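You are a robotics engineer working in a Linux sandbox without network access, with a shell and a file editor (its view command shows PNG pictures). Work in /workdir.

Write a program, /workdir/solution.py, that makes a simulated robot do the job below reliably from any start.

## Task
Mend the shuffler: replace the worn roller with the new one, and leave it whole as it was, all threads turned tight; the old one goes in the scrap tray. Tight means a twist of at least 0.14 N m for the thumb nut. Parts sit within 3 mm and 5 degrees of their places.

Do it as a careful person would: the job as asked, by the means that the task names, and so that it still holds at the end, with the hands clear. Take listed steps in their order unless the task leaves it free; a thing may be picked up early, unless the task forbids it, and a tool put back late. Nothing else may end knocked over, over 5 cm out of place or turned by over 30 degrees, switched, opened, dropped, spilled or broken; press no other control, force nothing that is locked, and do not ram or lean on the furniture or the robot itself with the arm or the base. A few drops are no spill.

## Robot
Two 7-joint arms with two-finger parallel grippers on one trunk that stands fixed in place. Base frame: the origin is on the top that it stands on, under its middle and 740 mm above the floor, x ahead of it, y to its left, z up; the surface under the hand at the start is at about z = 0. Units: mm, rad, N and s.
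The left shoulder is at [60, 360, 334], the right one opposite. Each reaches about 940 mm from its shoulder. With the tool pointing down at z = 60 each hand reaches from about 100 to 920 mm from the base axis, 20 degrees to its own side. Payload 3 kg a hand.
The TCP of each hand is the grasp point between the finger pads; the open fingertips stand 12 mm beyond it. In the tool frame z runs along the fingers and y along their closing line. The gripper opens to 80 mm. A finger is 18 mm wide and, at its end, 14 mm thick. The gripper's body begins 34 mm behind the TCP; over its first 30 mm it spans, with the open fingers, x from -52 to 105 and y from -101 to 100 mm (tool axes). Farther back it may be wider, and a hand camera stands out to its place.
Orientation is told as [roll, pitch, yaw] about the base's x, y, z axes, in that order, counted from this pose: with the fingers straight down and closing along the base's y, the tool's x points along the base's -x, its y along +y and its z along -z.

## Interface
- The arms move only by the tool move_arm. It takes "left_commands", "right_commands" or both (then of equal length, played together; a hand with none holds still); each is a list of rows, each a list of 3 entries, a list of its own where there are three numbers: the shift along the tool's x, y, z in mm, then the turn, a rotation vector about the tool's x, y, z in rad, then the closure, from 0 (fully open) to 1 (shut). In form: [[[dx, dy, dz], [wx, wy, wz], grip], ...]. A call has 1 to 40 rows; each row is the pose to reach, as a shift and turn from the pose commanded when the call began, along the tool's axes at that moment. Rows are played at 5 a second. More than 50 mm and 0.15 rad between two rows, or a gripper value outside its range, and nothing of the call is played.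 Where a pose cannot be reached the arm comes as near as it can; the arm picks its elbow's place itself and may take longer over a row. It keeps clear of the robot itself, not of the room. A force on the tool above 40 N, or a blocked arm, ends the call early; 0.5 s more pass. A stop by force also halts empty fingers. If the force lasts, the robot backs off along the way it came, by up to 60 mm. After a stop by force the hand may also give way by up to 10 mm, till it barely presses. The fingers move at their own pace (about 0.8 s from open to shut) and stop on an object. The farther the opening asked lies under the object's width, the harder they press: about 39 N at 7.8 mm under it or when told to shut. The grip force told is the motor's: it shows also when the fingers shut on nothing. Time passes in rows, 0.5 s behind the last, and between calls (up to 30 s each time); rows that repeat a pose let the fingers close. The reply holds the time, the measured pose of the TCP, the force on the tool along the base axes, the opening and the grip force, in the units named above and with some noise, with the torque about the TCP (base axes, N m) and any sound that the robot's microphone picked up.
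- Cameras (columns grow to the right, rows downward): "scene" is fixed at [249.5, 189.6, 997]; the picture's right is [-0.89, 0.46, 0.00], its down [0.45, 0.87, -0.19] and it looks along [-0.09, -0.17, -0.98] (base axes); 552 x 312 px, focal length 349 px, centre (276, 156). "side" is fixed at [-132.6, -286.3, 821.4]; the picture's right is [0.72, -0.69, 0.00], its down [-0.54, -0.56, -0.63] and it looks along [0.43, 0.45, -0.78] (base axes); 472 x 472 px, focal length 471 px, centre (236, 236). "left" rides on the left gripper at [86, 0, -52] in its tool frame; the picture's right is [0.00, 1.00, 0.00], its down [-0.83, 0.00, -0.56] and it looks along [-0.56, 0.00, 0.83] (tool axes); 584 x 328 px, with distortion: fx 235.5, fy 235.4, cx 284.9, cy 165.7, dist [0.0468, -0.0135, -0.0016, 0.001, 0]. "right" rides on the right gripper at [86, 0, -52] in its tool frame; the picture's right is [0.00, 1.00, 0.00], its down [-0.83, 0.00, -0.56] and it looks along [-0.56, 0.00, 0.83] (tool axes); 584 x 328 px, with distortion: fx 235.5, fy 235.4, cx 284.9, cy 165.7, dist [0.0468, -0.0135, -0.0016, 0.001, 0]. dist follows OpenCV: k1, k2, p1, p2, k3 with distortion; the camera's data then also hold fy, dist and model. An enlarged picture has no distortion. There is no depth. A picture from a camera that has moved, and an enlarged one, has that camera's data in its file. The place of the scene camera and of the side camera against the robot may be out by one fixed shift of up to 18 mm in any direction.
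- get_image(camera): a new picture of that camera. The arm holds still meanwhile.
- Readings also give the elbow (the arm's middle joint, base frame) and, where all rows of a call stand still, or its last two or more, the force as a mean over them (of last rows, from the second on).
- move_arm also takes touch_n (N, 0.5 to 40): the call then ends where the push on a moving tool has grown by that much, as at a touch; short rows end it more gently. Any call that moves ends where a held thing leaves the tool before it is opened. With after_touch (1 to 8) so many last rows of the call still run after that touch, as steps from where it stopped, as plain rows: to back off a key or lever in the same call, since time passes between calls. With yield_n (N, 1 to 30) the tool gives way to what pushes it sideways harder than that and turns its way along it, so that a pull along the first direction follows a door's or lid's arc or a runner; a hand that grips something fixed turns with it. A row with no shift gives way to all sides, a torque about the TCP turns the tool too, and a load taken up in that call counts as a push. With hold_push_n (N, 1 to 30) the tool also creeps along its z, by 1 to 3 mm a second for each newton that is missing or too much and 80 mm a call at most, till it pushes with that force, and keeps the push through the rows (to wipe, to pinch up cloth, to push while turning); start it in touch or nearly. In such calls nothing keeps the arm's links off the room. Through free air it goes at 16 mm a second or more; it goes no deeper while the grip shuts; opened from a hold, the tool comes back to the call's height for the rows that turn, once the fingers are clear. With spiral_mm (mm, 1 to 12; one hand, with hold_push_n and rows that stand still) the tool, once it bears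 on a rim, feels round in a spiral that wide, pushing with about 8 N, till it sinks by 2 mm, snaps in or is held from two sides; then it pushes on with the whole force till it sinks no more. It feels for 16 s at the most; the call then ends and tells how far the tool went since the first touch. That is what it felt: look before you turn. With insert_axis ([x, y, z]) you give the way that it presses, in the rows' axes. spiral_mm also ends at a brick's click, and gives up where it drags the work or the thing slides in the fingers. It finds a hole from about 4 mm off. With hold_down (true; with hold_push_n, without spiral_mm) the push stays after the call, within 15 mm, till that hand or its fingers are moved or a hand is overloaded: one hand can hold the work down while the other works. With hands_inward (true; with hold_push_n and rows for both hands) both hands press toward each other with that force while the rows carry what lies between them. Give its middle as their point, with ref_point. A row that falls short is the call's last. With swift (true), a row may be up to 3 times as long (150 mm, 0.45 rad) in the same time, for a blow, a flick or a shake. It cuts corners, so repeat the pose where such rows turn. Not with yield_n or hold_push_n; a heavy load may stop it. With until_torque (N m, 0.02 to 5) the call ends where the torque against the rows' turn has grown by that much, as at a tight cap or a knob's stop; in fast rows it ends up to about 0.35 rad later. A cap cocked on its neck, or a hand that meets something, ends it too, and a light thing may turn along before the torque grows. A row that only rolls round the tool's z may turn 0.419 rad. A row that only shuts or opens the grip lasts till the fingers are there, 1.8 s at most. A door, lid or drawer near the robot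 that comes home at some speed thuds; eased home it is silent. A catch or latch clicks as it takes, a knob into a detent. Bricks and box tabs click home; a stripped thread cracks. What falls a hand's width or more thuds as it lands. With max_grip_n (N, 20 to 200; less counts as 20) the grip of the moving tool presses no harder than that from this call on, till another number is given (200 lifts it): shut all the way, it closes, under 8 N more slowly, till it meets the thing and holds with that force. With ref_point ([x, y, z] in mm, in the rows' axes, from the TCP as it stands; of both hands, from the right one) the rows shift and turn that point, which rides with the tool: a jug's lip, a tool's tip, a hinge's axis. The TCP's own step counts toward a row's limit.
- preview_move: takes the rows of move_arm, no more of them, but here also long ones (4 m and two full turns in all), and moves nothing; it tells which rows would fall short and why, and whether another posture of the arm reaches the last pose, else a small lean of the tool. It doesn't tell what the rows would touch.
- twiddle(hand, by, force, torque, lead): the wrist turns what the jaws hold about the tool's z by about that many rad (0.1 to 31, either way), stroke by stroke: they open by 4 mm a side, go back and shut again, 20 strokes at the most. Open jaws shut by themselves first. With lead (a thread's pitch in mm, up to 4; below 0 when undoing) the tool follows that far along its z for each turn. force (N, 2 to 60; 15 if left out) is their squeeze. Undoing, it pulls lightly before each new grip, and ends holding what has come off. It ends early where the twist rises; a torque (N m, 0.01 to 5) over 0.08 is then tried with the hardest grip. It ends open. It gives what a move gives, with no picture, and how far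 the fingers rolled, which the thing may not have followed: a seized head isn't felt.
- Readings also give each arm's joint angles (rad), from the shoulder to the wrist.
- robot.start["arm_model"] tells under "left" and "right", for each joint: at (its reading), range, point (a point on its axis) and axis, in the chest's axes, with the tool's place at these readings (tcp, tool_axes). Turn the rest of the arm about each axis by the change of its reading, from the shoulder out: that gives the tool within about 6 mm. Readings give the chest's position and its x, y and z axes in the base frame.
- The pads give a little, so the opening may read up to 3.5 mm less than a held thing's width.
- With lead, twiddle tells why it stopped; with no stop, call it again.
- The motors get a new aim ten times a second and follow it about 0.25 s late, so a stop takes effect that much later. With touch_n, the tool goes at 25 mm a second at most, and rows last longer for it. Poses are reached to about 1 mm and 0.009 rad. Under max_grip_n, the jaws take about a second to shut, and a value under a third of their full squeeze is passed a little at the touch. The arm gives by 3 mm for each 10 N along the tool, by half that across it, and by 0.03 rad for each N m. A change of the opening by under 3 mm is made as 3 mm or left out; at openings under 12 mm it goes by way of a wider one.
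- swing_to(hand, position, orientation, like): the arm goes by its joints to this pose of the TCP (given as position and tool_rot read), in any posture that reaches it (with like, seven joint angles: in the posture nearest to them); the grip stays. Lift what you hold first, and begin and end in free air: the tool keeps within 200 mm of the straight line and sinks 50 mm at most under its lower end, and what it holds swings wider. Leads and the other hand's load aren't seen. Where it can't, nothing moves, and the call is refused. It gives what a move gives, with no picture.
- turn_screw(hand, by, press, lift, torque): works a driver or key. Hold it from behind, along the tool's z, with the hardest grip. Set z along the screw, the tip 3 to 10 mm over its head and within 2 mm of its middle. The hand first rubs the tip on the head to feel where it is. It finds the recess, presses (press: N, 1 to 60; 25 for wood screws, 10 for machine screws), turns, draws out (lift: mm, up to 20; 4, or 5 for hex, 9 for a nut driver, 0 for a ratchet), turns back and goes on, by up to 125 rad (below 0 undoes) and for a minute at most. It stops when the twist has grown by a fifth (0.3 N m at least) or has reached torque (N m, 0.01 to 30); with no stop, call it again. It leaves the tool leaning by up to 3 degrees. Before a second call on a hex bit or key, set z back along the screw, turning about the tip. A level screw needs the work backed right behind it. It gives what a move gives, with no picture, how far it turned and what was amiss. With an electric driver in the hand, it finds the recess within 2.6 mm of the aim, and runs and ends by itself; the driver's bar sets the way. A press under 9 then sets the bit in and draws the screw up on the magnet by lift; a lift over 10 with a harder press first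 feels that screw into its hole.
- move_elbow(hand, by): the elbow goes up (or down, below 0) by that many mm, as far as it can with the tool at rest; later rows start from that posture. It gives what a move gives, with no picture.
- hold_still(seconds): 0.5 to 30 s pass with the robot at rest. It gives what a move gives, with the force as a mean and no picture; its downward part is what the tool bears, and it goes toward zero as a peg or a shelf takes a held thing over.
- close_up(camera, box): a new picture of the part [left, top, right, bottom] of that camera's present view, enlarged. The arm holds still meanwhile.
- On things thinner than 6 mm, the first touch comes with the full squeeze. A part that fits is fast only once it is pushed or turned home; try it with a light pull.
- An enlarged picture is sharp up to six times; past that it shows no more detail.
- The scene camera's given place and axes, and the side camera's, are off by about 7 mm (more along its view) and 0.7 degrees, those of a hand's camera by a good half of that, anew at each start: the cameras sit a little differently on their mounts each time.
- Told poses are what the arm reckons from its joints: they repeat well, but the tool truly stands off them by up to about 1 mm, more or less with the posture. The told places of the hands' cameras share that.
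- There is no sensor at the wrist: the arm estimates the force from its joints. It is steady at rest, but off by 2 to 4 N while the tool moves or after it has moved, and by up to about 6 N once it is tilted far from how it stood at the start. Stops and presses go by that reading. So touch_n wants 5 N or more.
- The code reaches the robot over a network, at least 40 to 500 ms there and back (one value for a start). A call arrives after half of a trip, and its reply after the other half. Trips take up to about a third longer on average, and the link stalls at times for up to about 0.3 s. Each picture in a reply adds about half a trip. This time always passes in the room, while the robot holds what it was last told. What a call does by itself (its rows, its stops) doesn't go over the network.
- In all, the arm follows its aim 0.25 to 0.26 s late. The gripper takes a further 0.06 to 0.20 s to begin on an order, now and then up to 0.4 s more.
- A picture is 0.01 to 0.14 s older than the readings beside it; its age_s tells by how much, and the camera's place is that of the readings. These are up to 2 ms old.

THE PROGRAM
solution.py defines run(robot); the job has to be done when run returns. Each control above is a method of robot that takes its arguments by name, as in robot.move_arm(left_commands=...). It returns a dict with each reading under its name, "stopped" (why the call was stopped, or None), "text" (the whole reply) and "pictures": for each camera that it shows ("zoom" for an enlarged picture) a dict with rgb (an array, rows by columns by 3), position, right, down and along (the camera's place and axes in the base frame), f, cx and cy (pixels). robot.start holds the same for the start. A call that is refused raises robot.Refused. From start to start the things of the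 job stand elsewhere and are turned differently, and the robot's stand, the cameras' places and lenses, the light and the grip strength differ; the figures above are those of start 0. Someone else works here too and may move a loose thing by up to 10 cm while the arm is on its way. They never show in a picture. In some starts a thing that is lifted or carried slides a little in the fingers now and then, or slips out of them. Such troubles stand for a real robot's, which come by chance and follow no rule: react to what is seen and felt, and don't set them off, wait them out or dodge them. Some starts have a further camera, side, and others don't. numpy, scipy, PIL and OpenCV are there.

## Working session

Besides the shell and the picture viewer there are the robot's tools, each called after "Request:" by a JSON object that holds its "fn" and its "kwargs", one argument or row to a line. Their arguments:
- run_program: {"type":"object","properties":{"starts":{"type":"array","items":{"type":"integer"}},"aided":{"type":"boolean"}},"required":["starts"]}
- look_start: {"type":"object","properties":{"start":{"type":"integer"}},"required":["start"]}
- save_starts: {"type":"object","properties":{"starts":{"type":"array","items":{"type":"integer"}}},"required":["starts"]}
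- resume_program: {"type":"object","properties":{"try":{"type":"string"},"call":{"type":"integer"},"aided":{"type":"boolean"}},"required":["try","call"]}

Start 0 reads:
t: 0.0
left_position: [417.2, 385.4, 346.1]
left_tool_rot: [0.0, 0.0, 0.0]
left_ft_force: [0.0, 0.0, 0.0]
left_torque: [0.0, 0.01, 0.01]
left_grip_width: 79.9
left_gripper_force: 0.1
left_joint angles: [-0.065, -0.609, -0.005, 2.616, -0.003, 1.134, -0.066]
left_elbow: [-52.9, 353.1, 640.0]
right_position: [484.3, 32.6, 367.1]
right_tool_rot: [0.0, 0.0, 0.0]
right_ft_force: [0.0, 0.0, -0.1]
right_torque: [0.01, 0.0, -0.01]
right_grip_width: 79.9
right_gripper_force: 0.0
right_joint angles: [0.646, 0.068, 0.105, 1.894, -0.007, 1.18, 0.752]
right_elbow: [137.0, -291.1, 644.1]
chest position: [-0.0, -0.1, 334.0]
chest axes: [[1.0, 0.0, 0.0], [0.0, 1.0, 0.0], [0.0, 0.0, 1.0]]
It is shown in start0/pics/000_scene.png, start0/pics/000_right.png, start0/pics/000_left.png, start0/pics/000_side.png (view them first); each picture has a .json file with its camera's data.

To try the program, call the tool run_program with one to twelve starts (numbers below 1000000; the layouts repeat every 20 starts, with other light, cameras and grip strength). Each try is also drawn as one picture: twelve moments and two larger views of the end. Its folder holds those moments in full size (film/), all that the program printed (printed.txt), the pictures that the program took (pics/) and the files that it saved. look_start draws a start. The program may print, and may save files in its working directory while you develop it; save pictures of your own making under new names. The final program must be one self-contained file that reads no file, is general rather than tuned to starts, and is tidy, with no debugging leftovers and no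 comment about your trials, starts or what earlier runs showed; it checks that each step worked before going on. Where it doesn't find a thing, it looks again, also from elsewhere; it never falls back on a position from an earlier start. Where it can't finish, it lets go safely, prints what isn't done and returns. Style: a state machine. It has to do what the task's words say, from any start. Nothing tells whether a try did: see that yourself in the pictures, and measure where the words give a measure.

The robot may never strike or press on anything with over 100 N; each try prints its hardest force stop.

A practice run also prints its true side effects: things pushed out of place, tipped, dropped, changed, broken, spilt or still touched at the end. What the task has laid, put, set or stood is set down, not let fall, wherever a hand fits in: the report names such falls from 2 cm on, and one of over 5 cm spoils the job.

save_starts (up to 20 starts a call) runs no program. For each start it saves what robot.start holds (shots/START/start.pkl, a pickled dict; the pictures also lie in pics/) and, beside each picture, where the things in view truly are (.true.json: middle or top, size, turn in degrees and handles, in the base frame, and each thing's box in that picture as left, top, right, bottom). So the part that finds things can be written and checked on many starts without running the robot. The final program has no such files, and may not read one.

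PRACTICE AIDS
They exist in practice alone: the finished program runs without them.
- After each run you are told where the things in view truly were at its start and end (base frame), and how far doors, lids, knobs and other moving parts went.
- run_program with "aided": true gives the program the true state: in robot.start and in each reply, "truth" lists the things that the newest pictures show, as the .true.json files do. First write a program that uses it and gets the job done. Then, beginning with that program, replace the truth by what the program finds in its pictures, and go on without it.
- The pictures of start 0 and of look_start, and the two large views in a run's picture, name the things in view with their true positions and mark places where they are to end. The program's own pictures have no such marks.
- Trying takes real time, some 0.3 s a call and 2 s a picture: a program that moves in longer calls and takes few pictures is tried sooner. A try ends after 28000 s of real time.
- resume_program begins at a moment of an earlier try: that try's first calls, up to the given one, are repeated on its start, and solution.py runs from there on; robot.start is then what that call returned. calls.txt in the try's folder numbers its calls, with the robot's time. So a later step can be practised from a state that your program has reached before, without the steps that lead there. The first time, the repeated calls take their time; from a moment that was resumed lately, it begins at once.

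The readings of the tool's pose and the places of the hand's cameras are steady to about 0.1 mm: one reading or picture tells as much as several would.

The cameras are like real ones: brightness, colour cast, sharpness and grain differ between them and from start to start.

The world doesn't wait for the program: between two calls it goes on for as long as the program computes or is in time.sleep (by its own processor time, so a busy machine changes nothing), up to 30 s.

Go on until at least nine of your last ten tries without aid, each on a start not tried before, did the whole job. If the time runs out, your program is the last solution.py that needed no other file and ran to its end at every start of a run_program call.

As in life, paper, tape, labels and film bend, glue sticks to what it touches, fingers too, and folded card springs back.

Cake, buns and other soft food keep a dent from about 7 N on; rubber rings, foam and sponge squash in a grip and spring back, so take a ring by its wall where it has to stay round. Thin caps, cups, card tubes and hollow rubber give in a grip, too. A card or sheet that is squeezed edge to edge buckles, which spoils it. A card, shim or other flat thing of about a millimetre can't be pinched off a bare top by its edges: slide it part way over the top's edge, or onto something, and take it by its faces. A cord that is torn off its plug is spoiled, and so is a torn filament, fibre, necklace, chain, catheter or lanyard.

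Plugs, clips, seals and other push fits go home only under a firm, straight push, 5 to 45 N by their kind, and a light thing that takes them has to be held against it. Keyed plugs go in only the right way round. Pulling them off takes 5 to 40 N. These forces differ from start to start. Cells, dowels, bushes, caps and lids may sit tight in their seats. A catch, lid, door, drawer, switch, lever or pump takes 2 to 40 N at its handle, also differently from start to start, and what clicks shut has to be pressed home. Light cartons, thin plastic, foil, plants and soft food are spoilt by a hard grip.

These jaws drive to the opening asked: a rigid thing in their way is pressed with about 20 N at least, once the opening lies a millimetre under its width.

```bash
cd /workdir; ls -laR . | head -60; cat start0/pics/*.json; nproc; free -g; python3 -V
```

```text
.:
total 16
drwxr-xr-x  4 agent agent 4096 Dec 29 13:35 .
drwxr-xr-x 22 root  root  4096 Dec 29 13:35 ..
drwxr-xr-x  2 agent agent 4096 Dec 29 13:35 pics
drwxr-xr-x  3 agent agent 4096 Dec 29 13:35 start0

./pics:
total 8
drwxr-xr-x 2 agent agent 4096 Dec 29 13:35 .
drwxr-xr-x 4 agent agent 4096 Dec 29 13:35 ..

./start0:
total 12
drwxr-xr-x 3 agent agent 4096 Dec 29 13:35 .
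drwxr-xr-x 4 agent agent 4096 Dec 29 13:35 ..
drwxr-xr-x 2 agent agent 4096 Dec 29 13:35 pics

./start0/pics:
total 1040
drwxr-xr-x 2 agent agent   4096 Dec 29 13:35 .
drwxr-xr-x 3 agent agent   4096 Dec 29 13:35 ..
-rw-r--r-- 1 agent agent    268 Jan  1  1970 000_left.json
-rw-r--r-- 1 agent agent 234566 Jan  1  1970 000_left.png
-rw-r--r-- 1 agent agent    270 Jan  1  1970 000_right.json
-rw-r--r-- 1 agent agent 220410 Jan  1  1970 000_right.png
-rw-r--r-- 1 agent agent    194 Jan  1  1970 000_scene.json
-rw-r--r-- 1 agent agent 278787 Jan  1  1970 000_scene.png
-rw-r--r-- 1 agent agent    197 Jan  1  1970 000_side.json
-rw-r--r-- 1 agent agent 298437 Jan  1  1970 000_side.png
{"position": [330.7, 385.2, 398.0], "right": [-0.0003, 1.0, -0.0], "down": [0.8263, 0.0003, 0.5633], "along": [0.5633, 0.0002, -0.8263], "f": 235.5, "cx": 284.9, "cy": 165.7, "fy": 235.4, "dist": [0.0468, -0.0135, -0.0016, 0.001, 0], "model": "radial", "age_s": 0.111}{"position": [398.1, 33.0, 418.3], "right": [0.0012, 1.0, -0.0001], "down": [0.8267, -0.001, 0.5627], "along": [0.5627, -0.0008, -0.8267], "f": 235.5, "cx": 284.9, "cy": 165.7, "fy": 235.4, "dist": [0.0468, -0.0135, -0.0016, 0.001, 0], "model": "radial", "age_s": 0.138}{"position": [249.5, 189.6, 997.0], "right": [-0.8877, 0.4603, 0.0], "down": [0.4522, 0.872, -0.1876], "along": [-0.0864, -0.1666, -0.9822], "f": 349.0, "cx": 276.0, "cy": 156.0, "age_s": 0.113}{"position": [-132.6, -286.3, 821.4], "right": [0.7201, -0.6938, 0.0], "down": [-0.5408, -0.5613, -0.6265], "along": [0.4347, 0.4512, -0.7794], "f": 471.3, "cx": 236.0, "cy": 236.0, "age_s": 0.116}2
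               total        used        free      shared  buff/cache   available
Mem:               3           0           3           0           0           3
Swap:              0           0           0
Python 3.13.15
```

View /workdir/start0/pics/000_scene.png

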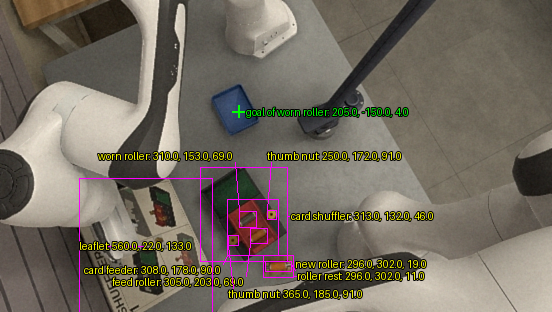

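View /workdir/start0/pics/000_right.png

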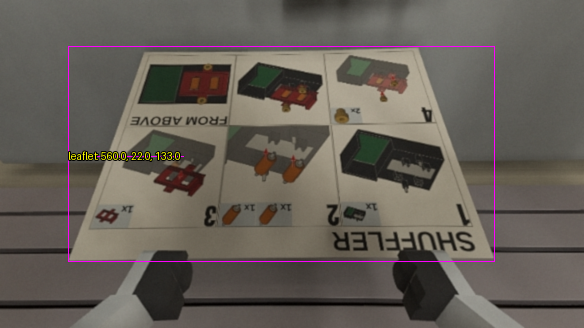

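View /workdir/start0/pics/000_left.png

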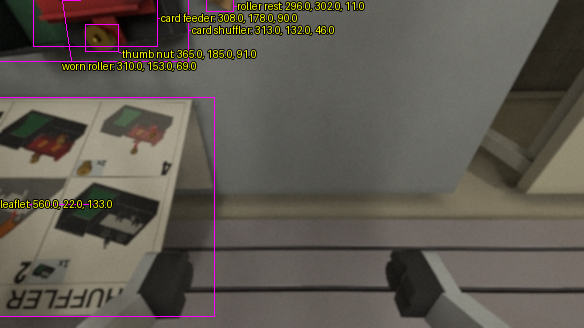

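View /workdir/start0/pics/000_side.png

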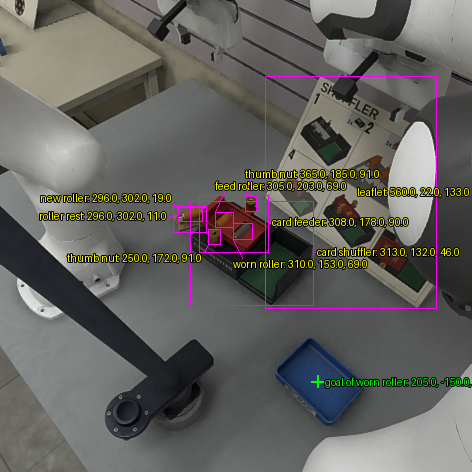

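Request:
{"fn": "save_starts", "kwargs": {
  "starts": [0,1,2,3,4,5,6,7,8,9,10,11,12,13,14,15,16,17,18,19]
}}

```text
shots/0: start.pkl, pics/000_scene.true.json, pics/000_right.true.json, pics/000_left.true.json, pics/000_side.true.json
shots/1: start.pkl, pics/000_scene.true.json, pics/000_right.true.json, pics/000_left.true.json, pics/000_side.true.json
shots/2: start.pkl, pics/000_scene.true.json, pics/000_right.true.json, pics/000_left.true.json, pics/000_side.true.json
shots/3: start.pkl, pics/000_scene.true.json, pics/000_right.true.json, pics/000_left.true.json, pics/000_side.true.json
shots/4: start.pkl, pics/000_scene.true.json, pics/000_right.true.json, pics/000_left.true.json, pics/000_side.true.json
shots/5: start.pkl, pics/000_scene.true.json, pics/000_right.true.json, pics/000_left.true.json, pics/000_side.true.json
shots/6: start.pkl, pics/000_scene.true.json, pics/000_right.true.json, pics/000_left.true.json, pics/000_side.true.json
shots/7: start.pkl, pics/000_scene.true.json, pics/000_right.true.json, pics/000_left.true.json, pics/000_side.true.json
shots/8: start.pkl, pics/000_scene.true.json, pics/000_right.true.json, pics/000_left.true.json, pics/000_side.true.json
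shots/9: start.pkl, pics/000_scene.true.json, pics/000_right.true.json, pics/000_left.true.json, pics/000_side.true.json
shots/10: start.pkl, pics/000_scene.true.json, pics/000_right.true.json, pics/000_left.true.json, pics/000_side.true.json
shots/11: start.pkl, pics/000_scene.true.json, pics/000_right.true.json, pics/000_left.true.json, pics/000_side.true.json
shots/12: start.pkl, pics/000_scene.true.json, pics/000_right.true.json, pics/000_left.true.json, pics/000_side.true.json
shots/13: start.pkl, pics/000_scene.true.json, pics/000_right.true.json, pics/000_left.true.json, pics/000_side.true.json
shots/14: start.pkl, pics/000_scene.true.json, pics/000_right.true.json, pics/000_left.true.json, pics/000_side.true.json
shots/15: start.pkl, pics/000_scene.true.json, pics/000_right.true.json, pics/000_left.true.json, pics/000_side.true.json
shots/16: start.pkl, pics/000_scene.true.json, pics/000_right.true.json, pics/000_left.true.json, pics/000_side.true.json
shots/17: start.pkl, pics/000_scene.true.json, pics/000_right.true.json, pics/000_left.true.json, pics/000_side.true.json
shots/18: start.pkl, pics/000_scene.true.json, pics/000_right.true.json, pics/000_left.true.json, pics/000_side.true.json
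shots/19: start.pkl, pics/000_scene.true.json, pics/000_right.true.json, pics/000_left.true.json, pics/000_side.true.json
```

```bash
cd /workdir; ls -R shots/0 shots/1; cat shots/0/pics/000_scene.true.json; echo; python3 -c "
import pickle
d=pickle.load(open('shots/0/start.pkl','rb'))
for k,v in d.items():
    if k=='pictures':
        for c,p in v.items(): print(c,{a:(b if a!='rgb' else b.shape) for a,b in p.items()})
    else: print(k,':',v)
"; pip list 2>/dev/null
```

```text
shots/0:
pics
start.pkl

shots/0/pics:
000_left.json
000_left.png
000_left.true.json
000_right.json
000_right.png
000_right.true.json
000_scene.json
000_scene.png
000_scene.true.json
000_side.json
000_side.png
000_side.true.json

shots/1:
pics
start.pkl

shots/1/pics:
000_left.json
000_left.png
000_left.true.json
000_right.json
000_right.png
000_right.true.json
000_scene.json
000_scene.png
000_scene.true.json
000_side.json
000_side.png
000_side.true.json
{"time_s": 0.0, "things": [{"name": "card shuffler", "centre": [313.0, 132.0, 46.0], "size": [220.0, 136.0, 91.0], "yaw": -84.0, "tilt": 0, "foot_top_z": [0.0, 91.0], "box": [200, 167, 287, 261]}, {"name": "card feeder", "centre": [308.0, 178.0, 90.0], "size": [120.0, 136.0, 30.0], "yaw": -84.0, "tilt": 0, "foot_top_z": [75.0, 105.0], "box": [227, 199, 278, 255]}, {"name": "feed roller", "centre": [305.0, 203.0, 69.0], "size": [22.0, 68.0, 22.0], "yaw": -84.0, "tilt": 9, "foot_top_z": [56.0, 82.0], "box": [250, 228, 267, 243]}, {"name": "new roller", "centre": [296.0, 302.0, 19.0], "size": [22.0, 68.0, 22.0], "yaw": -112.0, "tilt": 11, "foot_top_z": [6.0, 32.0], "box": [265, 261, 291, 271]}, {"name": "thumb nut", "centre": [250.0, 172.0, 91.0], "size": [21.0, 21.0, 24.0], "yaw": -84.0, "tilt": 0, "foot_top_z": [79.0, 103.0], "box": [267, 210,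 276, 219]}, {"name": "thumb nut", "centre": [365.0, 185.0, 91.0], "size": [21.0, 21.0, 24.0], "yaw": -84.0, "tilt": 0, "foot_top_z": [79.0, 103.0], "box": [228, 235, 238, 245]}, {"name": "worn roller", "centre": [310.0, 153.0, 69.0], "size": [22.0, 68.0, 22.0], "yaw": -84.0, "tilt": 9, "foot_top_z": [56.0, 82.0], "box": [239, 211, 256, 227]}, {"name": "scrap tray", "top": [205.0, -150.0, 4.0], "size": [120.0, 90.0], "yaw": -90.0}, {"name": "leaflet", "centre": [560.0, 22.0, 133.0], "size": [420.0, 193.0, 265.0], "yaw": -90.0, "tilt": 0, "foot_top_z": [0.0, 265.0], "box": [79, 178, 212, 312]}, {"name": "roller rest", "centre": [296.0, 302.0, 11.0], "size": [50.0, 80.0, 21.0], "yaw": -112.0, "tilt": 0, "foot_top_z": [0.0, 21.0], "box": [263, 255, 293, 277]}]}
stopped : None
text : t: 0.0
left_position: [417.2, 385.4, 346.1]
left_tool_rot: [0.0, 0.0, 0.0]
left_ft_force: [0.0, 0.0, 0.0]
left_torque: [0.0, 0.01, 0.01]
left_grip_width: 79.9
left_gripper_force: 0.1
left_joint angles: [-0.065, -0.609, -0.005, 2.616, -0.003, 1.134, -0.066]
left_elbow: [-52.9, 353.1, 640.0]
right_position: [484.3, 32.6, 367.1]
right_tool_rot: [0.0, 0.0, 0.0]
right_ft_force: [0.0, 0.0, -0.1]
right_torque: [0.01, 0.0, -0.01]
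right_grip_width: 79.9
right_gripper_force: 0.0
right_joint angles: [0.646, 0.068, 0.105, 1.894, -0.007, 1.18, 0.752]
right_elbow: [137.0, -291.1, 644.1]
chest position: [-0.0, -0.1, 334.0]
chest axes: [[1.0, 0.0, 0.0], [0.0, 1.0, 0.0], [0.0, 0.0, 1.0]]
t : 0.0
left_position : [417.2, 385.4, 346.1]
left_tool_rot : [0.0, 0.0, 0.0]
left_ft_force : [0.0, 0.0, 0.0]
left_torque : [0.0, 0.01, 0.01]
left_grip_width : 79.9
left_gripper_force : 0.1
left_joint angles : [-0.065, -0.609, -0.005, 2.616, -0.003, 1.134, -0.066]
left_elbow : [-52.9, 353.1, 640.0]
right_position : [484.3, 32.6, 367.1]
right_tool_rot : [0.0, 0.0, 0.0]
right_ft_force : [0.0, 0.0, -0.1]
right_torque : [0.01, 0.0, -0.01]
right_grip_width : 79.9
right_gripper_force : 0.0
right_joint angles : [0.646, 0.068, 0.105, 1.894, -0.007, 1.18, 0.752]
right_elbow : [137.0, -291.1, 644.1]
chest position : [-0.0, -0.1, 334.0]
chest axes : [[1.0, 0.0, 0.0], [0.0, 1.0, 0.0], [0.0, 0.0, 1.0]]
scene {'position': array([249.5, 189.6, 997. ]), 'right': array([-0.8877,  0.4603,  0.    ]), 'down': array([ 0.4522,  0.872 , -0.1876]), 'along': array([-0.0864, -0.1666, -0.9822]), 'f': 349.0, 'cx': 276.0, 'cy': 156.0, 'age_s': 0.113, 'rgb': (312, 552, 3)}
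right {'position': array([398.1,  33. , 418.3]), 'right': array([ 1.2e-03,  1.0e+00, -1.0e-04]), 'down': array([ 0.8267, -0.001 ,  0.5627]), 'along': array([ 5.627e-01, -8.000e-04, -8.267e-01]), 'f': 235.5, 'cx': 284.9, 'cy': 165.7, 'fy': 235.4, 'dist': array([ 0.0468, -0.0135, -0.0016,  0.001 ,  0.    ]), 'model': 'radial', 'age_s': 0.138, 'rgb': (328, 584, 3)}
left {'position': array([330.7, 385.2, 398. ]), 'right': array([-3.e-04,  1.e+00, -0.e+00]), 'down': array([8.263e-01, 3.000e-04, 5.633e-01]), 'along': array([ 5.633e-01,  2.000e-04, -8.263e-01]), 'f': 235.5, 'cx': 284.9, 'cy': 165.7, 'fy': 235.4, 'dist': array([ 0.0468, -0.0135, -0.0016,  0.001 ,  0.    ]), 'model': 'radial', 'age_s': 0.111, 'rgb': (328, 584, 3)}
side {'position': array([-132.6, -286.3,  821.4]), 'right': array([ 0.7201, -0.6938,  0.    ]), 'down': array([-0.5408, -0.5613, -0.6265]), 'along': array([ 0.4347,  0.4512, -0.7794]), 'f': 471.3, 'cx': 236.0, 'cy': 236.0, 'age_s': 0.116, 'rgb': (472, 472, 3)}
arm_model : {'left': {'at': [-0.06405, -0.60895, -0.00559, 2.61555, -0.00401, 1.13464, -0.06615], 'range': [[-2.86234, 2.86234], [-1.72788, 1.72788], [-2.86234, 2.86234], [0.10472, 3.03687], [-2.86234, 2.86234], [-0.57596, 3.12414], [-3.64774, 2.07694]], 'point': [[60.0, 360.0, 0.0], [60.0, 360.0, 0.0], [-120.4, 348.4, 259.2], [-52.9, 353.2, 306.4], [329.2, 379.2, 219.1], [329.2, 379.2, 219.1], [417.0, 385.1, 112.2]], 'axis': [[0.0, 0.0, -1.0], [-0.064, 0.9979, 0.0], [0.5708, 0.0366, -0.8203], [-0.0686, 0.9976, -0.0032], [-0.9045, -0.0609, 0.4221], [-0.067, 0.9978, 0.0004], [-0.0004, -0.0004, 1.0]], 'slides': [False, False, False, False, False, False, False], 'tcp': [417.1, 385.2, 12.2], 'tool_axes': [[-1.0, -0.0008, -0.0004], [-0.0008, 1.0, 0.0004], [0.0004, 0.0004, -1.0]]}, 'right': {'at': [0.64542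, 0.06789, 0.10402, 1.89333, -0.0075, 1.18037, 0.75259], 'range': [[-2.86234, 2.86234], [-1.72788, 1.72788], [-2.86234, 2.86234], [0.10472, 3.03687], [-2.86234, 2.86234], [-0.57596, 3.12414], [-3.64774, 2.07694]], 'point': [[60.0, -360.0, 0.0], [60.0, -360.0, 0.0], [77.1, -347.1, 315.3], [137.4, -291.0, 309.7], [420.1, -27.4, 240.0], [420.1, -27.4, 240.0], [484.3, 32.7, 133.0]], 'axis': [[0.0, 0.0, 1.0], [-0.6016, 0.7988, 0.0], [0.0542, 0.0408, 0.9977], [-0.681, 0.7322, 0.007], [0.6754, 0.6318, -0.3803], [-0.6831, 0.7303, 0.0002], [0.0, 0.0003, -1.0]], 'slides': [False, False, False, False, False, False, False], 'tcp': [484.3, 32.8, 33.0], 'tool_axes': [[-1.0, 0.0005, 0.0], [0.0005, 1.0, 0.0003], [0.0, 0.0003, -1.0]]}}
```

```bash
cd /workdir; cat > tab.py <<'E'
import json,glob,pickle
for s in range(20):
    th={}
    for f in sorted(glob.glob(f'shots/{s}/pics/*.true.json')):
        for t in json.load(open(f))['things']:
            th[(t['name'],tuple(t.get('centre',t.get('top'))))]=t
    d=pickle.load(open(f'shots/{s}/start.pkl','rb'))
    print('---',s,list(d['pictures']),d['left_position'],d['right_position'],d['left_tool_rot'],d['right_tool_rot'],d['chest position'], d['arm_model']['left']['point'][0])
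    for k,t in sorted(th.items()): print('   ',k,t['size'],t['yaw'],t.get('tilt'))
E
python3 tab.py; python3 -c "
import cv2,scipy,numpy,PIL;print(cv2.__version__,scipy.__version__,numpy.__version__,PIL.__version__)"
```

```text
--- 0 ['scene', 'right', 'left', 'side'] [417.2, 385.4, 346.1] [484.3, 32.6, 367.1] [0.0, 0.0, 0.0] [0.0, 0.0, 0.0] [-0.0, -0.1, 334.0] [60.0, 360.0, 0.0]
    ('card feeder', (308.0, 178.0, 90.0)) [120.0, 136.0, 30.0] -84.0 0
    ('card shuffler', (313.0, 132.0, 46.0)) [220.0, 136.0, 91.0] -84.0 0
    ('feed roller', (305.0, 203.0, 69.0)) [22.0, 68.0, 22.0] -84.0 9
    ('leaflet', (560.0, 22.0, 133.0)) [420.0, 193.0, 265.0] -90.0 0
    ('new roller', (296.0, 302.0, 19.0)) [22.0, 68.0, 22.0] -112.0 11
    ('roller rest', (296.0, 302.0, 11.0)) [50.0, 80.0, 21.0] -112.0 0
    ('scrap tray', (205.0, -150.0, 4.0)) [120.0, 90.0] -90.0 None
    ('thumb nut', (250.0, 172.0, 91.0)) [21.0, 21.0, 24.0] -84.0 0
    ('thumb nut', (365.0, 185.0, 91.0)) [21.0, 21.0, 24.0] -84.0 0
    ('worn roller', (310.0, 153.0, 69.0)) [22.0, 68.0, 22.0] -84.0 9
--- 1 ['scene', 'right', 'left', 'side'] [472.9, 476.6, 293.8] [550.8, 45.3, 314.5] [0.0, 0.002, -0.002] [0.0, 0.0, -0.002] [0.0, 0.0, 333.9] [60.0, 360.0, 0.0]
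    ('card feeder', (175.0, 147.0, 90.0)) [120.0, 136.0, 30.0] -91.0 0
    ('card shuffler', (174.0, 101.0, 46.0)) [220.0, 136.0, 91.0] -91.0 0
    ('feed roller', (175.0, 172.0, 69.0)) [22.0, 68.0, 22.0] -91.0 9
    ('leaflet', (493.0, 184.0, 133.0)) [420.0, 193.0, 265.0] -76.0 0
    ('new roller', (265.0, 297.0, 19.0)) [22.0, 68.0, 22.0] -82.0 11
    ('roller rest', (265.0, 298.0, 11.0)) [50.0, 80.0, 21.0] -82.0 0
    ('scrap tray', (205.0, -200.0, 4.0)) [120.0, 90.0] -90.0 None
    ('thumb nut', (117.0, 149.0, 91.0)) [21.0, 21.0, 24.0] -91.0 0
    ('thumb nut', (233.0, 147.0, 91.0)) [21.0, 21.0, 24.0] -91.0 0
    ('worn roller', (174.0, 122.0, 69.0)) [22.0, 68.0, 22.0] -91.0 9
--- 2 ['scene', 'right', 'left', 'side'] [505.5, 300.4, 292.6] [508.8, -175.8, 280.3] [0.0, 0.0, 0.0] [0.0, 0.0, 0.002] [-0.1, 0.1, 333.9] [60.0, 360.0, 0.0]
    ('card feeder', (408.0, 96.0, 90.0)) [120.0, 136.0, 30.0] -114.0 0
    ('card shuffler', (389.0, 54.0, 46.0)) [220.0, 136.0, 91.0] -114.0 0
    ('feed roller', (418.0, 119.0, 69.0)) [22.0, 68.0, 22.0] -114.0 9
    ('leaflet', (660.0, -31.0, 133.0)) [420.0, 193.0, 265.0] -90.0 0
    ('new roller', (391.0, 243.0, 19.0)) [22.0, 68.0, 22.0] -103.0 11
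    ('roller rest', (391.0, 244.0, 11.0)) [50.0, 80.0, 21.0] -103.0 0
    ('scrap tray', (305.0, -200.0, 4.0)) [120.0, 90.0] -90.0 None
    ('scrap tray', (305.0, -200.0, 13.0)) [130.0, 100.0, 25.0] -90.0 0
    ('thumb nut', (355.0, 121.0, 91.0)) [21.0, 21.0, 24.0] -114.0 0
    ('thumb nut', (461.0, 73.0, 91.0)) [21.0, 21.0, 24.0] -114.0 0
    ('worn roller', (398.0, 73.0, 69.0)) [22.0, 68.0, 22.0] -114.0 9
--- 3 ['scene', 'right', 'left', 'side'] [456.8, 428.3, 358.2] [521.1, -7.8, 316.0] [0.0, 0.0, -0.002] [0.0, 0.0, 0.0] [0.0, 0.0, 334.0] [60.0, 360.0, 0.0]
    ('card feeder', (264.0, 126.0, 90.0)) [120.0, 136.0, 30.0] -141.0 0
    ('card shuffler', (228.0, 97.0, 46.0)) [220.0, 136.0, 91.0] -141.0 0
    ('feed roller', (283.0, 142.0, 69.0)) [22.0, 68.0, 22.0] -141.0 9
    ('leaflet', (598.0, 137.0, 133.0)) [420.0, 193.0, 265.0] -92.0 0
    ('new roller', (216.0, 288.0, 19.0)) [22.0, 68.0, 22.0] -70.0 11
    ('scrap tray', (255.0, -200.0, 4.0)) [120.0, 90.0] -90.0 None
    ('thumb nut', (228.0, 172.0, 91.0)) [21.0, 21.0, 24.0] -141.0 0
    ('thumb nut', (301.0, 82.0, 91.0)) [21.0, 21.0, 24.0] -141.0 0
    ('worn roller', (244.0, 111.0, 69.0)) [22.0, 68.0, 22.0] -141.0 9
--- 4 ['scene', 'right', 'left', 'side'] [458.8, 490.7, 324.2] [671.9, -56.1, 276.9] [0.0, 0.0, -0.002] [0.0, 0.0, 0.0] [0.0, 0.1, 334.1] [60.0, 360.0, 0.0]
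    ('card feeder', (313.0, 183.0, 90.0)) [120.0, 136.0, 30.0] -113.0 0
    ('card shuffler', (296.0, 141.0, 46.0)) [220.0, 136.0, 91.0] -113.0 0
    ('feed roller', (323.0, 207.0, 69.0)) [22.0, 68.0, 22.0] -113.0 9
    ('leaflet', (598.0, 173.0, 133.0)) [420.0, 193.0, 265.0] -99.0 0
    ('new roller', (196.0, 326.0, 19.0)) [22.0, 68.0, 22.0] -65.0 11
    ('roller rest', (196.0, 327.0, 11.0)) [50.0, 80.0, 21.0] -65.0 0
    ('scrap tray', (305.0, -100.0, 4.0)) [120.0, 90.0] -90.0 None
    ('thumb nut', (260.0, 207.0, 91.0)) [21.0, 21.0, 24.0] -113.0 0
    ('thumb nut', (367.0, 162.0, 91.0)) [21.0, 21.0, 24.0] -113.0 0
    ('worn roller', (304.0, 161.0, 69.0)) [22.0, 68.0, 22.0] -113.0 9
--- 5 ['scene', 'right', 'left', 'side'] [434.0, 353.5, 325.5] [658.1, -44.2, 315.9] [0.0, 0.0, 0.0] [0.0, 0.0, 0.0] [-0.0, -0.1, 334.2] [60.0, 360.0, 0.0]
    ('card feeder', (288.0, 159.0, 90.0)) [120.0, 136.0, 30.0] -116.0 0
    ('card shuffler', (268.0, 117.0, 46.0)) [220.0, 136.0, 91.0] -116.0 0
    ('feed roller', (300.0, 182.0, 69.0)) [22.0, 68.0, 22.0] -116.0 9
    ('leaflet', (544.0, -20.0, 133.0)) [420.0, 193.0, 265.0] -84.0 0
    ('new roller', (361.0, 333.0, 19.0)) [22.0, 68.0, 22.0] -57.0 11
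    ('roller rest', (361.0, 334.0, 11.0)) [50.0, 80.0, 21.0] -57.0 0
    ('scrap tray', (305.0, -150.0, 4.0)) [120.0, 90.0] -90.0 None
    ('thumb nut', (237.0, 185.0, 91.0)) [21.0, 21.0, 24.0] -116.0 0
    ('thumb nut', (341.0, 134.0, 91.0)) [21.0, 21.0, 24.0] -116.0 0
    ('worn roller', (278.0, 137.0, 69.0)) [22.0, 68.0, 22.0] -116.0 9
--- 6 ['scene', 'right', 'left', 'side'] [489.1, 460.5, 284.4] [484.3, -28.4, 345.8] [0.0, 0.0, -0.002] [0.0, 0.0, 0.0] [-0.1, 0.0, 333.9] [60.0, 360.0, 0.0]
    ('card feeder', (239.0, 150.0, 90.0)) [120.0, 136.0, 30.0] -94.0 0
    ('card shuffler', (236.0, 104.0, 46.0)) [220.0, 136.0, 91.0] -94.0 0
    ('feed roller', (241.0, 175.0, 69.0)) [22.0, 68.0, 22.0] -94.0 9
    ('leaflet', (479.0, 87.0, 133.0)) [420.0, 193.0, 265.0] -94.0 0
    ('new roller', (253.0, 306.0, 19.0)) [22.0, 68.0, 22.0] -73.0 11
    ('roller rest', (253.0, 306.0, 11.0)) [50.0, 80.0, 21.0] -73.0 0
    ('scrap tray', (205.0, -200.0, 4.0)) [120.0, 90.0] -90.0 None
    ('thumb nut', (181.0, 155.0, 91.0)) [21.0, 21.0, 24.0] -94.0 0
    ('thumb nut', (297.0, 146.0, 91.0)) [21.0, 21.0, 24.0] -94.0 0
    ('worn roller', (237.0, 125.0, 69.0)) [22.0, 68.0, 22.0] -94.0 9
--- 7 ['scene', 'right', 'left', 'side'] [523.1, 385.0, 301.8] [522.3, -92.4, 363.7] [0.0, 0.0, 0.0] [0.0, 0.002, 0.0] [0.0, -0.2, 333.9] [60.0, 360.0, 0.0]
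    ('card feeder', (275.0, 147.0, 90.0)) [120.0, 136.0, 30.0] -68.0 0
    ('card shuffler', (293.0, 104.0, 46.0)) [220.0, 136.0, 91.0] -68.0 0
    ('feed roller', (266.0, 171.0, 69.0)) [22.0, 68.0, 22.0] -68.0 9
    ('leaflet', (516.0, 84.0, 133.0)) [420.0, 193.0, 265.0] -89.0 0
    ('new roller', (107.0, 204.0, 19.0)) [22.0, 68.0, 22.0] -78.0 11
    ('scrap tray', (255.0, -150.0, 4.0)) [120.0, 90.0] -90.0 None
    ('thumb nut', (221.0, 126.0, 91.0)) [21.0, 21.0, 24.0] -68.0 0
    ('thumb nut', (329.0, 169.0, 91.0)) [21.0, 21.0, 24.0] -68.0 0
    ('worn roller', (285.0, 124.0, 69.0)) [22.0, 68.0, 22.0] -68.0 9
--- 8 ['scene', 'right', 'left', 'side'] [470.8, 463.4, 303.4] [558.5, -44.5, 345.1] [0.0, 0.0, 0.0] [0.002, 0.0, 0.0] [0.2, -0.1, 333.9] [60.0, 360.0, 0.0]
    ('card feeder', (164.0, 97.0, 90.0)) [120.0, 136.0, 30.0] -80.0 0
    ('card shuffler', (172.0, 52.0, 46.0)) [220.0, 136.0, 91.0] -80.0 0
    ('feed roller', (160.0, 122.0, 69.0)) [22.0, 68.0, 22.0] -80.0 9
    ('leaflet', (616.0, 146.0, 133.0)) [420.0, 193.0, 265.0] -95.0 0
    ('new roller', (354.0, 311.0, 19.0)) [22.0, 68.0, 22.0] -125.0 11
    ('roller rest', (354.0, 312.0, 11.0)) [50.0, 80.0, 21.0] -125.0 0
    ('scrap tray', (392.0, 46.0, 4.0)) [120.0, 90.0] -45.0 None
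    ('scrap tray', (392.0, 46.0, 13.0)) [130.0, 100.0, 25.0] -45.0 0
    ('thumb nut', (107.0, 88.0, 91.0)) [21.0, 21.0, 24.0] -80.0 0
    ('thumb nut', (221.0, 108.0, 91.0)) [21.0, 21.0, 24.0] -80.0 0
    ('worn roller', (169.0, 73.0, 69.0)) [22.0, 68.0, 22.0] -80.0 9
--- 9 ['scene', 'right', 'left', 'side'] [565.2, 283.6, 325.1] [574.2, -248.9, 367.0] [0.0, 0.0, 0.0] [0.0, 0.0, 0.0] [0.1, -0.0, 334.1] [60.0, 360.0, 0.0]
    ('card feeder', (412.0, 44.0, 90.0)) [120.0, 136.0, 30.0] -121.0 0
    ('card shuffler', (388.0, 4.0, 46.0)) [220.0, 136.0, 91.0] -121.0 0
    ('feed roller', (425.0, 65.0, 69.0)) [22.0, 68.0, 22.0] -121.0 9
    ('leaflet', (638.0, 34.0, 133.0)) [420.0, 193.0, 265.0] -96.0 0
    ('new roller', (312.0, 256.0, 19.0)) [22.0, 68.0, 22.0] -83.0 11
    ('roller rest', (312.0, 257.0, 11.0)) [50.0, 80.0, 21.0] -83.0 0
    ('scrap tray', (305.0, -250.0, 4.0)) [120.0, 90.0] -90.0 None
    ('thumb nut', (363.0, 75.0, 91.0)) [21.0, 21.0, 24.0] -121.0 0
    ('thumb nut', (462.0, 14.0, 91.0)) [21.0, 21.0, 24.0] -121.0 0
    ('worn roller', (399.0, 23.0, 69.0)) [22.0, 68.0, 22.0] -121.0 9
--- 10 ['scene', 'right', 'left', 'side'] [567.3, 359.6, 270.4] [634.8, -170.9, 328.7] [0.0, -0.002, -0.002] [0.0, 0.0, 0.0] [0.1, -0.1, 333.9] [60.0, 360.0, 0.0]
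    ('card feeder', (228.0, 91.0, 90.0)) [120.0, 136.0, 30.0] -72.0 0
    ('card shuffler', (243.0, 47.0, 46.0)) [220.0, 136.0, 91.0] -72.0 0
    ('feed roller', (220.0, 115.0, 69.0)) [22.0, 68.0, 22.0] -72.0 9
    ('leaflet', (542.0, -23.0, 133.0)) [420.0, 193.0, 265.0] -75.0 0
    ('new roller', (358.0, 271.0, 19.0)) [22.0, 68.0, 22.0] -56.0 11
    ('roller rest', (358.0, 271.0, 11.0)) [50.0, 80.0, 21.0] -56.0 0
    ('scrap tray', (255.0, -200.0, 4.0)) [120.0, 90.0] -90.0 None
    ('thumb nut', (173.0, 74.0, 91.0)) [21.0, 21.0, 24.0] -72.0 0
    ('thumb nut', (283.0, 110.0, 91.0)) [21.0, 21.0, 24.0] -72.0 0
    ('worn roller', (236.0, 68.0, 69.0)) [22.0, 68.0, 22.0] -72.0 9
--- 11 ['scene', 'right', 'left', 'side'] [525.1, 268.6, 262.6] [502.6, -201.2, 294.2] [0.0, 0.0, -0.002] [0.0, 0.002, 0.002] [0.0, -0.2, 334.0] [60.0, 360.0, 0.0]
    ('card feeder', (236.0, 62.0, 90.0)) [120.0, 136.0, 30.0] -26.0 0
    ('card shuffler', (277.0, 42.0, 46.0)) [220.0, 136.0, 91.0] -26.0 0
    ('feed roller', (213.0, 73.0, 69.0)) [22.0, 68.0, 22.0] -26.0 9
    ('leaflet', (607.0, 22.0, 133.0)) [420.0, 193.0, 265.0] -92.0 0
    ('new roller', (273.0, 275.0, 19.0)) [22.0, 68.0, 22.0] -62.0 11
    ('roller rest', (273.0, 276.0, 11.0)) [50.0, 80.0, 21.0] -62.0 0
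    ('scrap tray', (305.0, -200.0, 4.0)) [120.0, 90.0] -90.0 None
    ('scrap tray', (305.0, -200.0, 13.0)) [130.0, 100.0, 25.0] -90.0 0
    ('thumb nut', (210.0, 11.0, 91.0)) [21.0, 21.0, 24.0] -26.0 0
    ('thumb nut', (260.0, 115.0, 91.0)) [21.0, 21.0, 24.0] -26.0 0
    ('worn roller', (258.0, 52.0, 69.0)) [22.0, 68.0, 22.0] -26.0 9
--- 12 ['scene', 'right', 'left', 'side'] [454.5, 494.7, 362.8] [558.2, 43.0, 346.1] [0.0, 0.0, 0.0] [0.0, 0.0, 0.0] [-0.0, 0.1, 334.0] [60.0, 360.0, 0.0]
    ('card feeder', (176.0, 163.0, 90.0)) [120.0, 136.0, 30.0] -18.0 0
    ('card shuffler', (220.0, 149.0, 46.0)) [220.0, 136.0, 91.0] -18.0 0
    ('feed roller', (152.0, 171.0, 69.0)) [22.0, 68.0, 22.0] -18.0 9
    ('leaflet', (558.0, 179.0, 133.0)) [420.0, 193.0, 265.0] -100.0 0
    ('new roller', (344.0, 323.0, 19.0)) [22.0, 68.0, 22.0] -85.0 11
    ('roller rest', (344.0, 324.0, 11.0)) [50.0, 80.0, 21.0] -85.0 0
    ('scrap tray', (305.0, -150.0, 4.0)) [120.0, 90.0] -90.0 None
    ('thumb nut', (157.0, 108.0, 91.0)) [21.0, 21.0, 24.0] -18.0 0
    ('thumb nut', (193.0, 219.0, 91.0)) [21.0, 21.0, 24.0] -18.0 0
    ('worn roller', (199.0, 156.0, 69.0)) [22.0, 68.0, 22.0] -18.0 9
--- 13 ['scene', 'right', 'left', 'side'] [455.0, 326.3, 304.4] [506.6, -141.0, 352.8] [0.0, 0.0, 0.0] [0.0, 0.0, 0.0] [0.1, -0.1, 333.9] [60.0, 360.0, 0.0]
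    ('card feeder', (357.0, 116.0, 90.0)) [120.0, 136.0, 30.0] -139.0 0
    ('card shuffler', (322.0, 86.0, 46.0)) [220.0, 136.0, 91.0] -139.0 0
    ('feed roller', (376.0, 133.0, 69.0)) [22.0, 68.0, 22.0] -139.0 9
    ('leaflet', (587.0, -69.0, 133.0)) [420.0, 193.0, 265.0] -84.0 0
    ('new roller', (241.0, 268.0, 19.0)) [22.0, 68.0, 22.0] -109.0 11
    ('roller rest', (241.0, 269.0, 11.0)) [50.0, 80.0, 21.0] -109.0 0
    ('scrap tray', (255.0, -200.0, 4.0)) [120.0, 90.0] -90.0 None
    ('scrap tray', (255.0, -200.0, 13.0)) [130.0, 100.0, 25.0] -90.0 0
    ('thumb nut', (319.0, 161.0, 91.0)) [21.0, 21.0, 24.0] -139.0 0
    ('thumb nut', (396.0, 74.0, 91.0)) [21.0, 21.0, 24.0] -139.0 0
    ('worn roller', (338.0, 100.0, 69.0)) [22.0, 68.0, 22.0] -139.0 9
--- 14 ['scene', 'right', 'left', 'side'] [462.3, 436.1, 354.9] [633.2, -0.8, 341.5] [0.0, 0.0, 0.0] [0.0, 0.0, 0.0] [-0.1, -0.1, 333.9] [60.0, 360.0, 0.0]
    ('card feeder', (365.0, 176.0, 90.0)) [120.0, 136.0, 30.0] -109.0 0
    ('card shuffler', (349.0, 133.0, 46.0)) [220.0, 136.0, 91.0] -109.0 0
    ('feed roller', (373.0, 200.0, 69.0)) [22.0, 68.0, 22.0] -109.0 9
    ('leaflet', (602.0, 237.0, 133.0)) [420.0, 193.0, 265.0] -101.0 0
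    ('new roller', (375.0, 320.0, 19.0)) [22.0, 68.0, 22.0] -110.0 11
    ('roller rest', (375.0, 321.0, 11.0)) [50.0, 80.0, 21.0] -110.0 0
    ('scrap tray', (305.0, -150.0, 4.0)) [120.0, 90.0] -90.0 None
    ('thumb nut', (310.0, 196.0, 91.0)) [21.0, 21.0, 24.0] -109.0 0
    ('thumb nut', (420.0, 158.0, 91.0)) [21.0, 21.0, 24.0] -109.0 0
    ('worn roller', (356.0, 153.0, 69.0)) [22.0, 68.0, 22.0] -109.0 9
--- 15 ['scene', 'right', 'left', 'side'] [539.3, 350.7, 292.0] [538.6, -87.9, 350.7] [0.0, 0.0, 0.0] [0.0, 0.0, 0.0] [0.1, -0.2, 333.9] [60.0, 360.0, 0.0]
    ('card feeder', (314.0, 119.0, 90.0)) [120.0, 136.0, 30.0] -73.0 0
    ('card shuffler', (328.0, 75.0, 46.0)) [220.0, 136.0, 91.0] -73.0 0
    ('feed roller', (307.0, 143.0, 69.0)) [22.0, 68.0, 22.0] -73.0 9
    ('leaflet', (586.0, 136.0, 133.0)) [420.0, 193.0, 265.0] -97.0 0
    ('new roller', (193.0, 294.0, 19.0)) [22.0, 68.0, 22.0] -92.0 11
    ('scrap tray', (305.0, -150.0, 4.0)) [120.0, 90.0] -90.0 None
    ('scrap tray', (305.0, -150.0, 13.0)) [130.0, 100.0, 25.0] -90.0 0
    ('thumb nut', (259.0, 103.0, 91.0)) [21.0, 21.0, 24.0] -73.0 0
    ('thumb nut', (370.0, 137.0, 91.0)) [21.0, 21.0, 24.0] -73.0 0
    ('worn roller', (321.0, 96.0, 69.0)) [22.0, 68.0, 22.0] -73.0 9
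--- 16 ['scene', 'right', 'left', 'side'] [457.1, 448.2, 295.7] [520.5, -33.4, 350.8] [0.0, 0.0, 0.0] [0.0, 0.003, 0.002] [0.1, 0.1, 334.0] [60.0, 360.0, 0.0]
    ('card feeder', (423.0, 211.0, 90.0)) [120.0, 136.0, 30.0] -117.0 0
    ('card shuffler', (402.0, 170.0, 46.0)) [220.0, 136.0, 91.0] -117.0 0
    ('feed roller', (435.0, 234.0, 69.0)) [22.0, 68.0, 22.0] -117.0 9
    ('leaflet', (645.0, 264.0, 133.0)) [420.0, 193.0, 265.0] -91.0 0
    ('new roller', (171.0, 269.0, 19.0)) [22.0, 68.0, 22.0] -67.0 11
    ('roller rest', (170.0, 270.0, 11.0)) [50.0, 80.0, 21.0] -67.0 0
    ('scrap tray', (305.0, -100.0, 4.0)) [120.0, 90.0] -90.0 None
    ('scrap tray', (305.0, -100.0, 13.0)) [130.0, 100.0, 25.0] -90.0 0
    ('thumb nut', (372.0, 238.0, 91.0)) [21.0, 21.0, 24.0] -117.0 0
    ('thumb nut', (475.0, 186.0, 91.0)) [21.0, 21.0, 24.0] -117.0 0
    ('worn roller', (412.0, 189.0, 69.0)) [22.0, 68.0, 22.0] -117.0 9
--- 17 ['scene', 'right', 'left', 'side'] [439.3, 328.7, 365.7] [615.7, -161.9, 352.7] [0.002, 0.0, 0.0] [0.0, 0.0, 0.0] [-0.2, -0.1, 334.1] [60.0, 360.0, 0.0]
    ('card feeder', (279.0, 127.0, 90.0)) [120.0, 136.0, 30.0] -82.0 0
    ('card shuffler', (286.0, 81.0, 46.0)) [220.0, 136.0, 91.0] -82.0 0
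    ('feed roller', (276.0, 152.0, 69.0)) [22.0, 68.0, 22.0] -82.0 9
    ('leaflet', (545.0, -39.0, 133.0)) [420.0, 193.0, 265.0] -93.0 0
    ('new roller', (232.0, 259.0, 19.0)) [22.0, 68.0, 22.0] -125.0 11
    ('roller rest', (233.0, 259.0, 11.0)) [50.0, 80.0, 21.0] -125.0 0
    ('scrap tray', (205.0, -200.0, 4.0)) [120.0, 90.0] -90.0 None
    ('thumb nut', (222.0, 120.0, 91.0)) [21.0, 21.0, 24.0] -82.0 0
    ('thumb nut', (337.0, 136.0, 91.0)) [21.0, 21.0, 24.0] -82.0 0
    ('worn roller', (283.0, 103.0, 69.0)) [22.0, 68.0, 22.0] -82.0 9
--- 18 ['scene', 'right', 'left', 'side'] [390.9, 518.4, 291.7] [558.2, 71.9, 352.5] [0.0, 0.0, 0.0] [0.0, 0.0, 0.0] [0.1, -0.1, 333.8] [60.0, 360.0, 0.0]
    ('card feeder', (330.0, 207.0, 90.0)) [120.0, 136.0, 30.0] -118.0 0
    ('card shuffler', (308.0, 166.0, 46.0)) [220.0, 136.0, 91.0] -118.0 0
    ('feed roller', (342.0, 229.0, 69.0)) [22.0, 68.0, 22.0] -118.0 9
    ('leaflet', (585.0, 95.0, 133.0)) [420.0, 193.0, 265.0] -105.0 0
    ('new roller', (194.0, 418.0, 19.0)) [22.0, 68.0, 22.0] -118.0 11
    ('roller rest', (194.0, 418.0, 11.0)) [50.0, 80.0, 21.0] -118.0 0
    ('scrap tray', (305.0, -50.0, 4.0)) [120.0, 90.0] -90.0 None
    ('scrap tray', (305.0, -50.0, 13.0)) [130.0, 100.0, 25.0] -90.0 0
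    ('thumb nut', (279.0, 235.0, 91.0)) [21.0, 21.0, 24.0] -118.0 0
    ('thumb nut', (381.0, 180.0, 91.0)) [21.0, 21.0, 24.0] -118.0 0
    ('worn roller', (318.0, 185.0, 69.0)) [22.0, 68.0, 22.0] -118.0 9
--- 19 ['scene', 'right', 'left', 'side'] [511.4, 230.2, 352.1] [589.8, -187.3, 354.4] [0.0, 0.002, -0.001] [0.0, 0.0, 0.0] [0.1, -0.0, 334.0] [60.0, 360.0, 0.0]
    ('card feeder', (370.0, 76.0, 90.0)) [120.0, 136.0, 30.0] -118.0 0
    ('card shuffler', (348.0, 36.0, 46.0)) [220.0, 136.0, 91.0] -118.0 0
    ('feed roller', (382.0, 99.0, 69.0)) [22.0, 68.0, 22.0] -118.0 9
    ('leaflet', (576.0, 68.0, 133.0)) [420.0, 193.0, 265.0] -90.0 0
    ('new roller', (324.0, 254.0, 19.0)) [22.0, 68.0, 22.0] -67.0 11
    ('roller rest', (324.0, 255.0, 11.0)) [50.0, 80.0, 21.0] -67.0 0
    ('scrap tray', (255.0, -200.0, 4.0)) [120.0, 90.0] -90.0 None
    ('thumb nut', (319.0, 104.0, 91.0)) [21.0, 21.0, 24.0] -118.0 0
    ('thumb nut', (421.0, 50.0, 91.0)) [21.0, 21.0, 24.0] -118.0 0
    ('worn roller', (358.0, 55.0, 69.0)) [22.0, 68.0, 22.0] -118.0 9
4.12.0 1.16.1 2.3.5 12.3.0
```

```bash
cd /workdir; mkdir -p v; python3 -c "
import pickle,cv2,numpy as np
ims=[pickle.load(open(f'shots/{s}/start.pkl','rb'))['pictures']['scene']['rgb'] for s in range(20)]
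print([i.shape for i in ims])
ims=[cv2.resize(i,(552,312)) for i in ims]
for k in range(2):
  a=ims[k*12:k*12+12]
  while len(a)<12:a.append(np.zeros_like(a[0]))
  cv2.imwrite(f'v/sc{k}.png',np.vstack([np.hstack(a[r*3:r*3+3]) for r in range(4)])[...,::-1])
"
```

```text
[(312, 552, 3), (312, 552, 3), (312, 552, 3), (312, 552, 3), (312, 552, 3), (312, 552, 3), (312, 552, 3), (312, 552, 3), (312, 552, 3), (312, 552, 3), (312, 552, 3), (312, 552, 3), (312, 552, 3), (312, 552, 3), (312, 552, 3), (312, 552, 3), (312, 552, 3), (312, 552, 3), (312, 552, 3), (312, 552, 3)]
```

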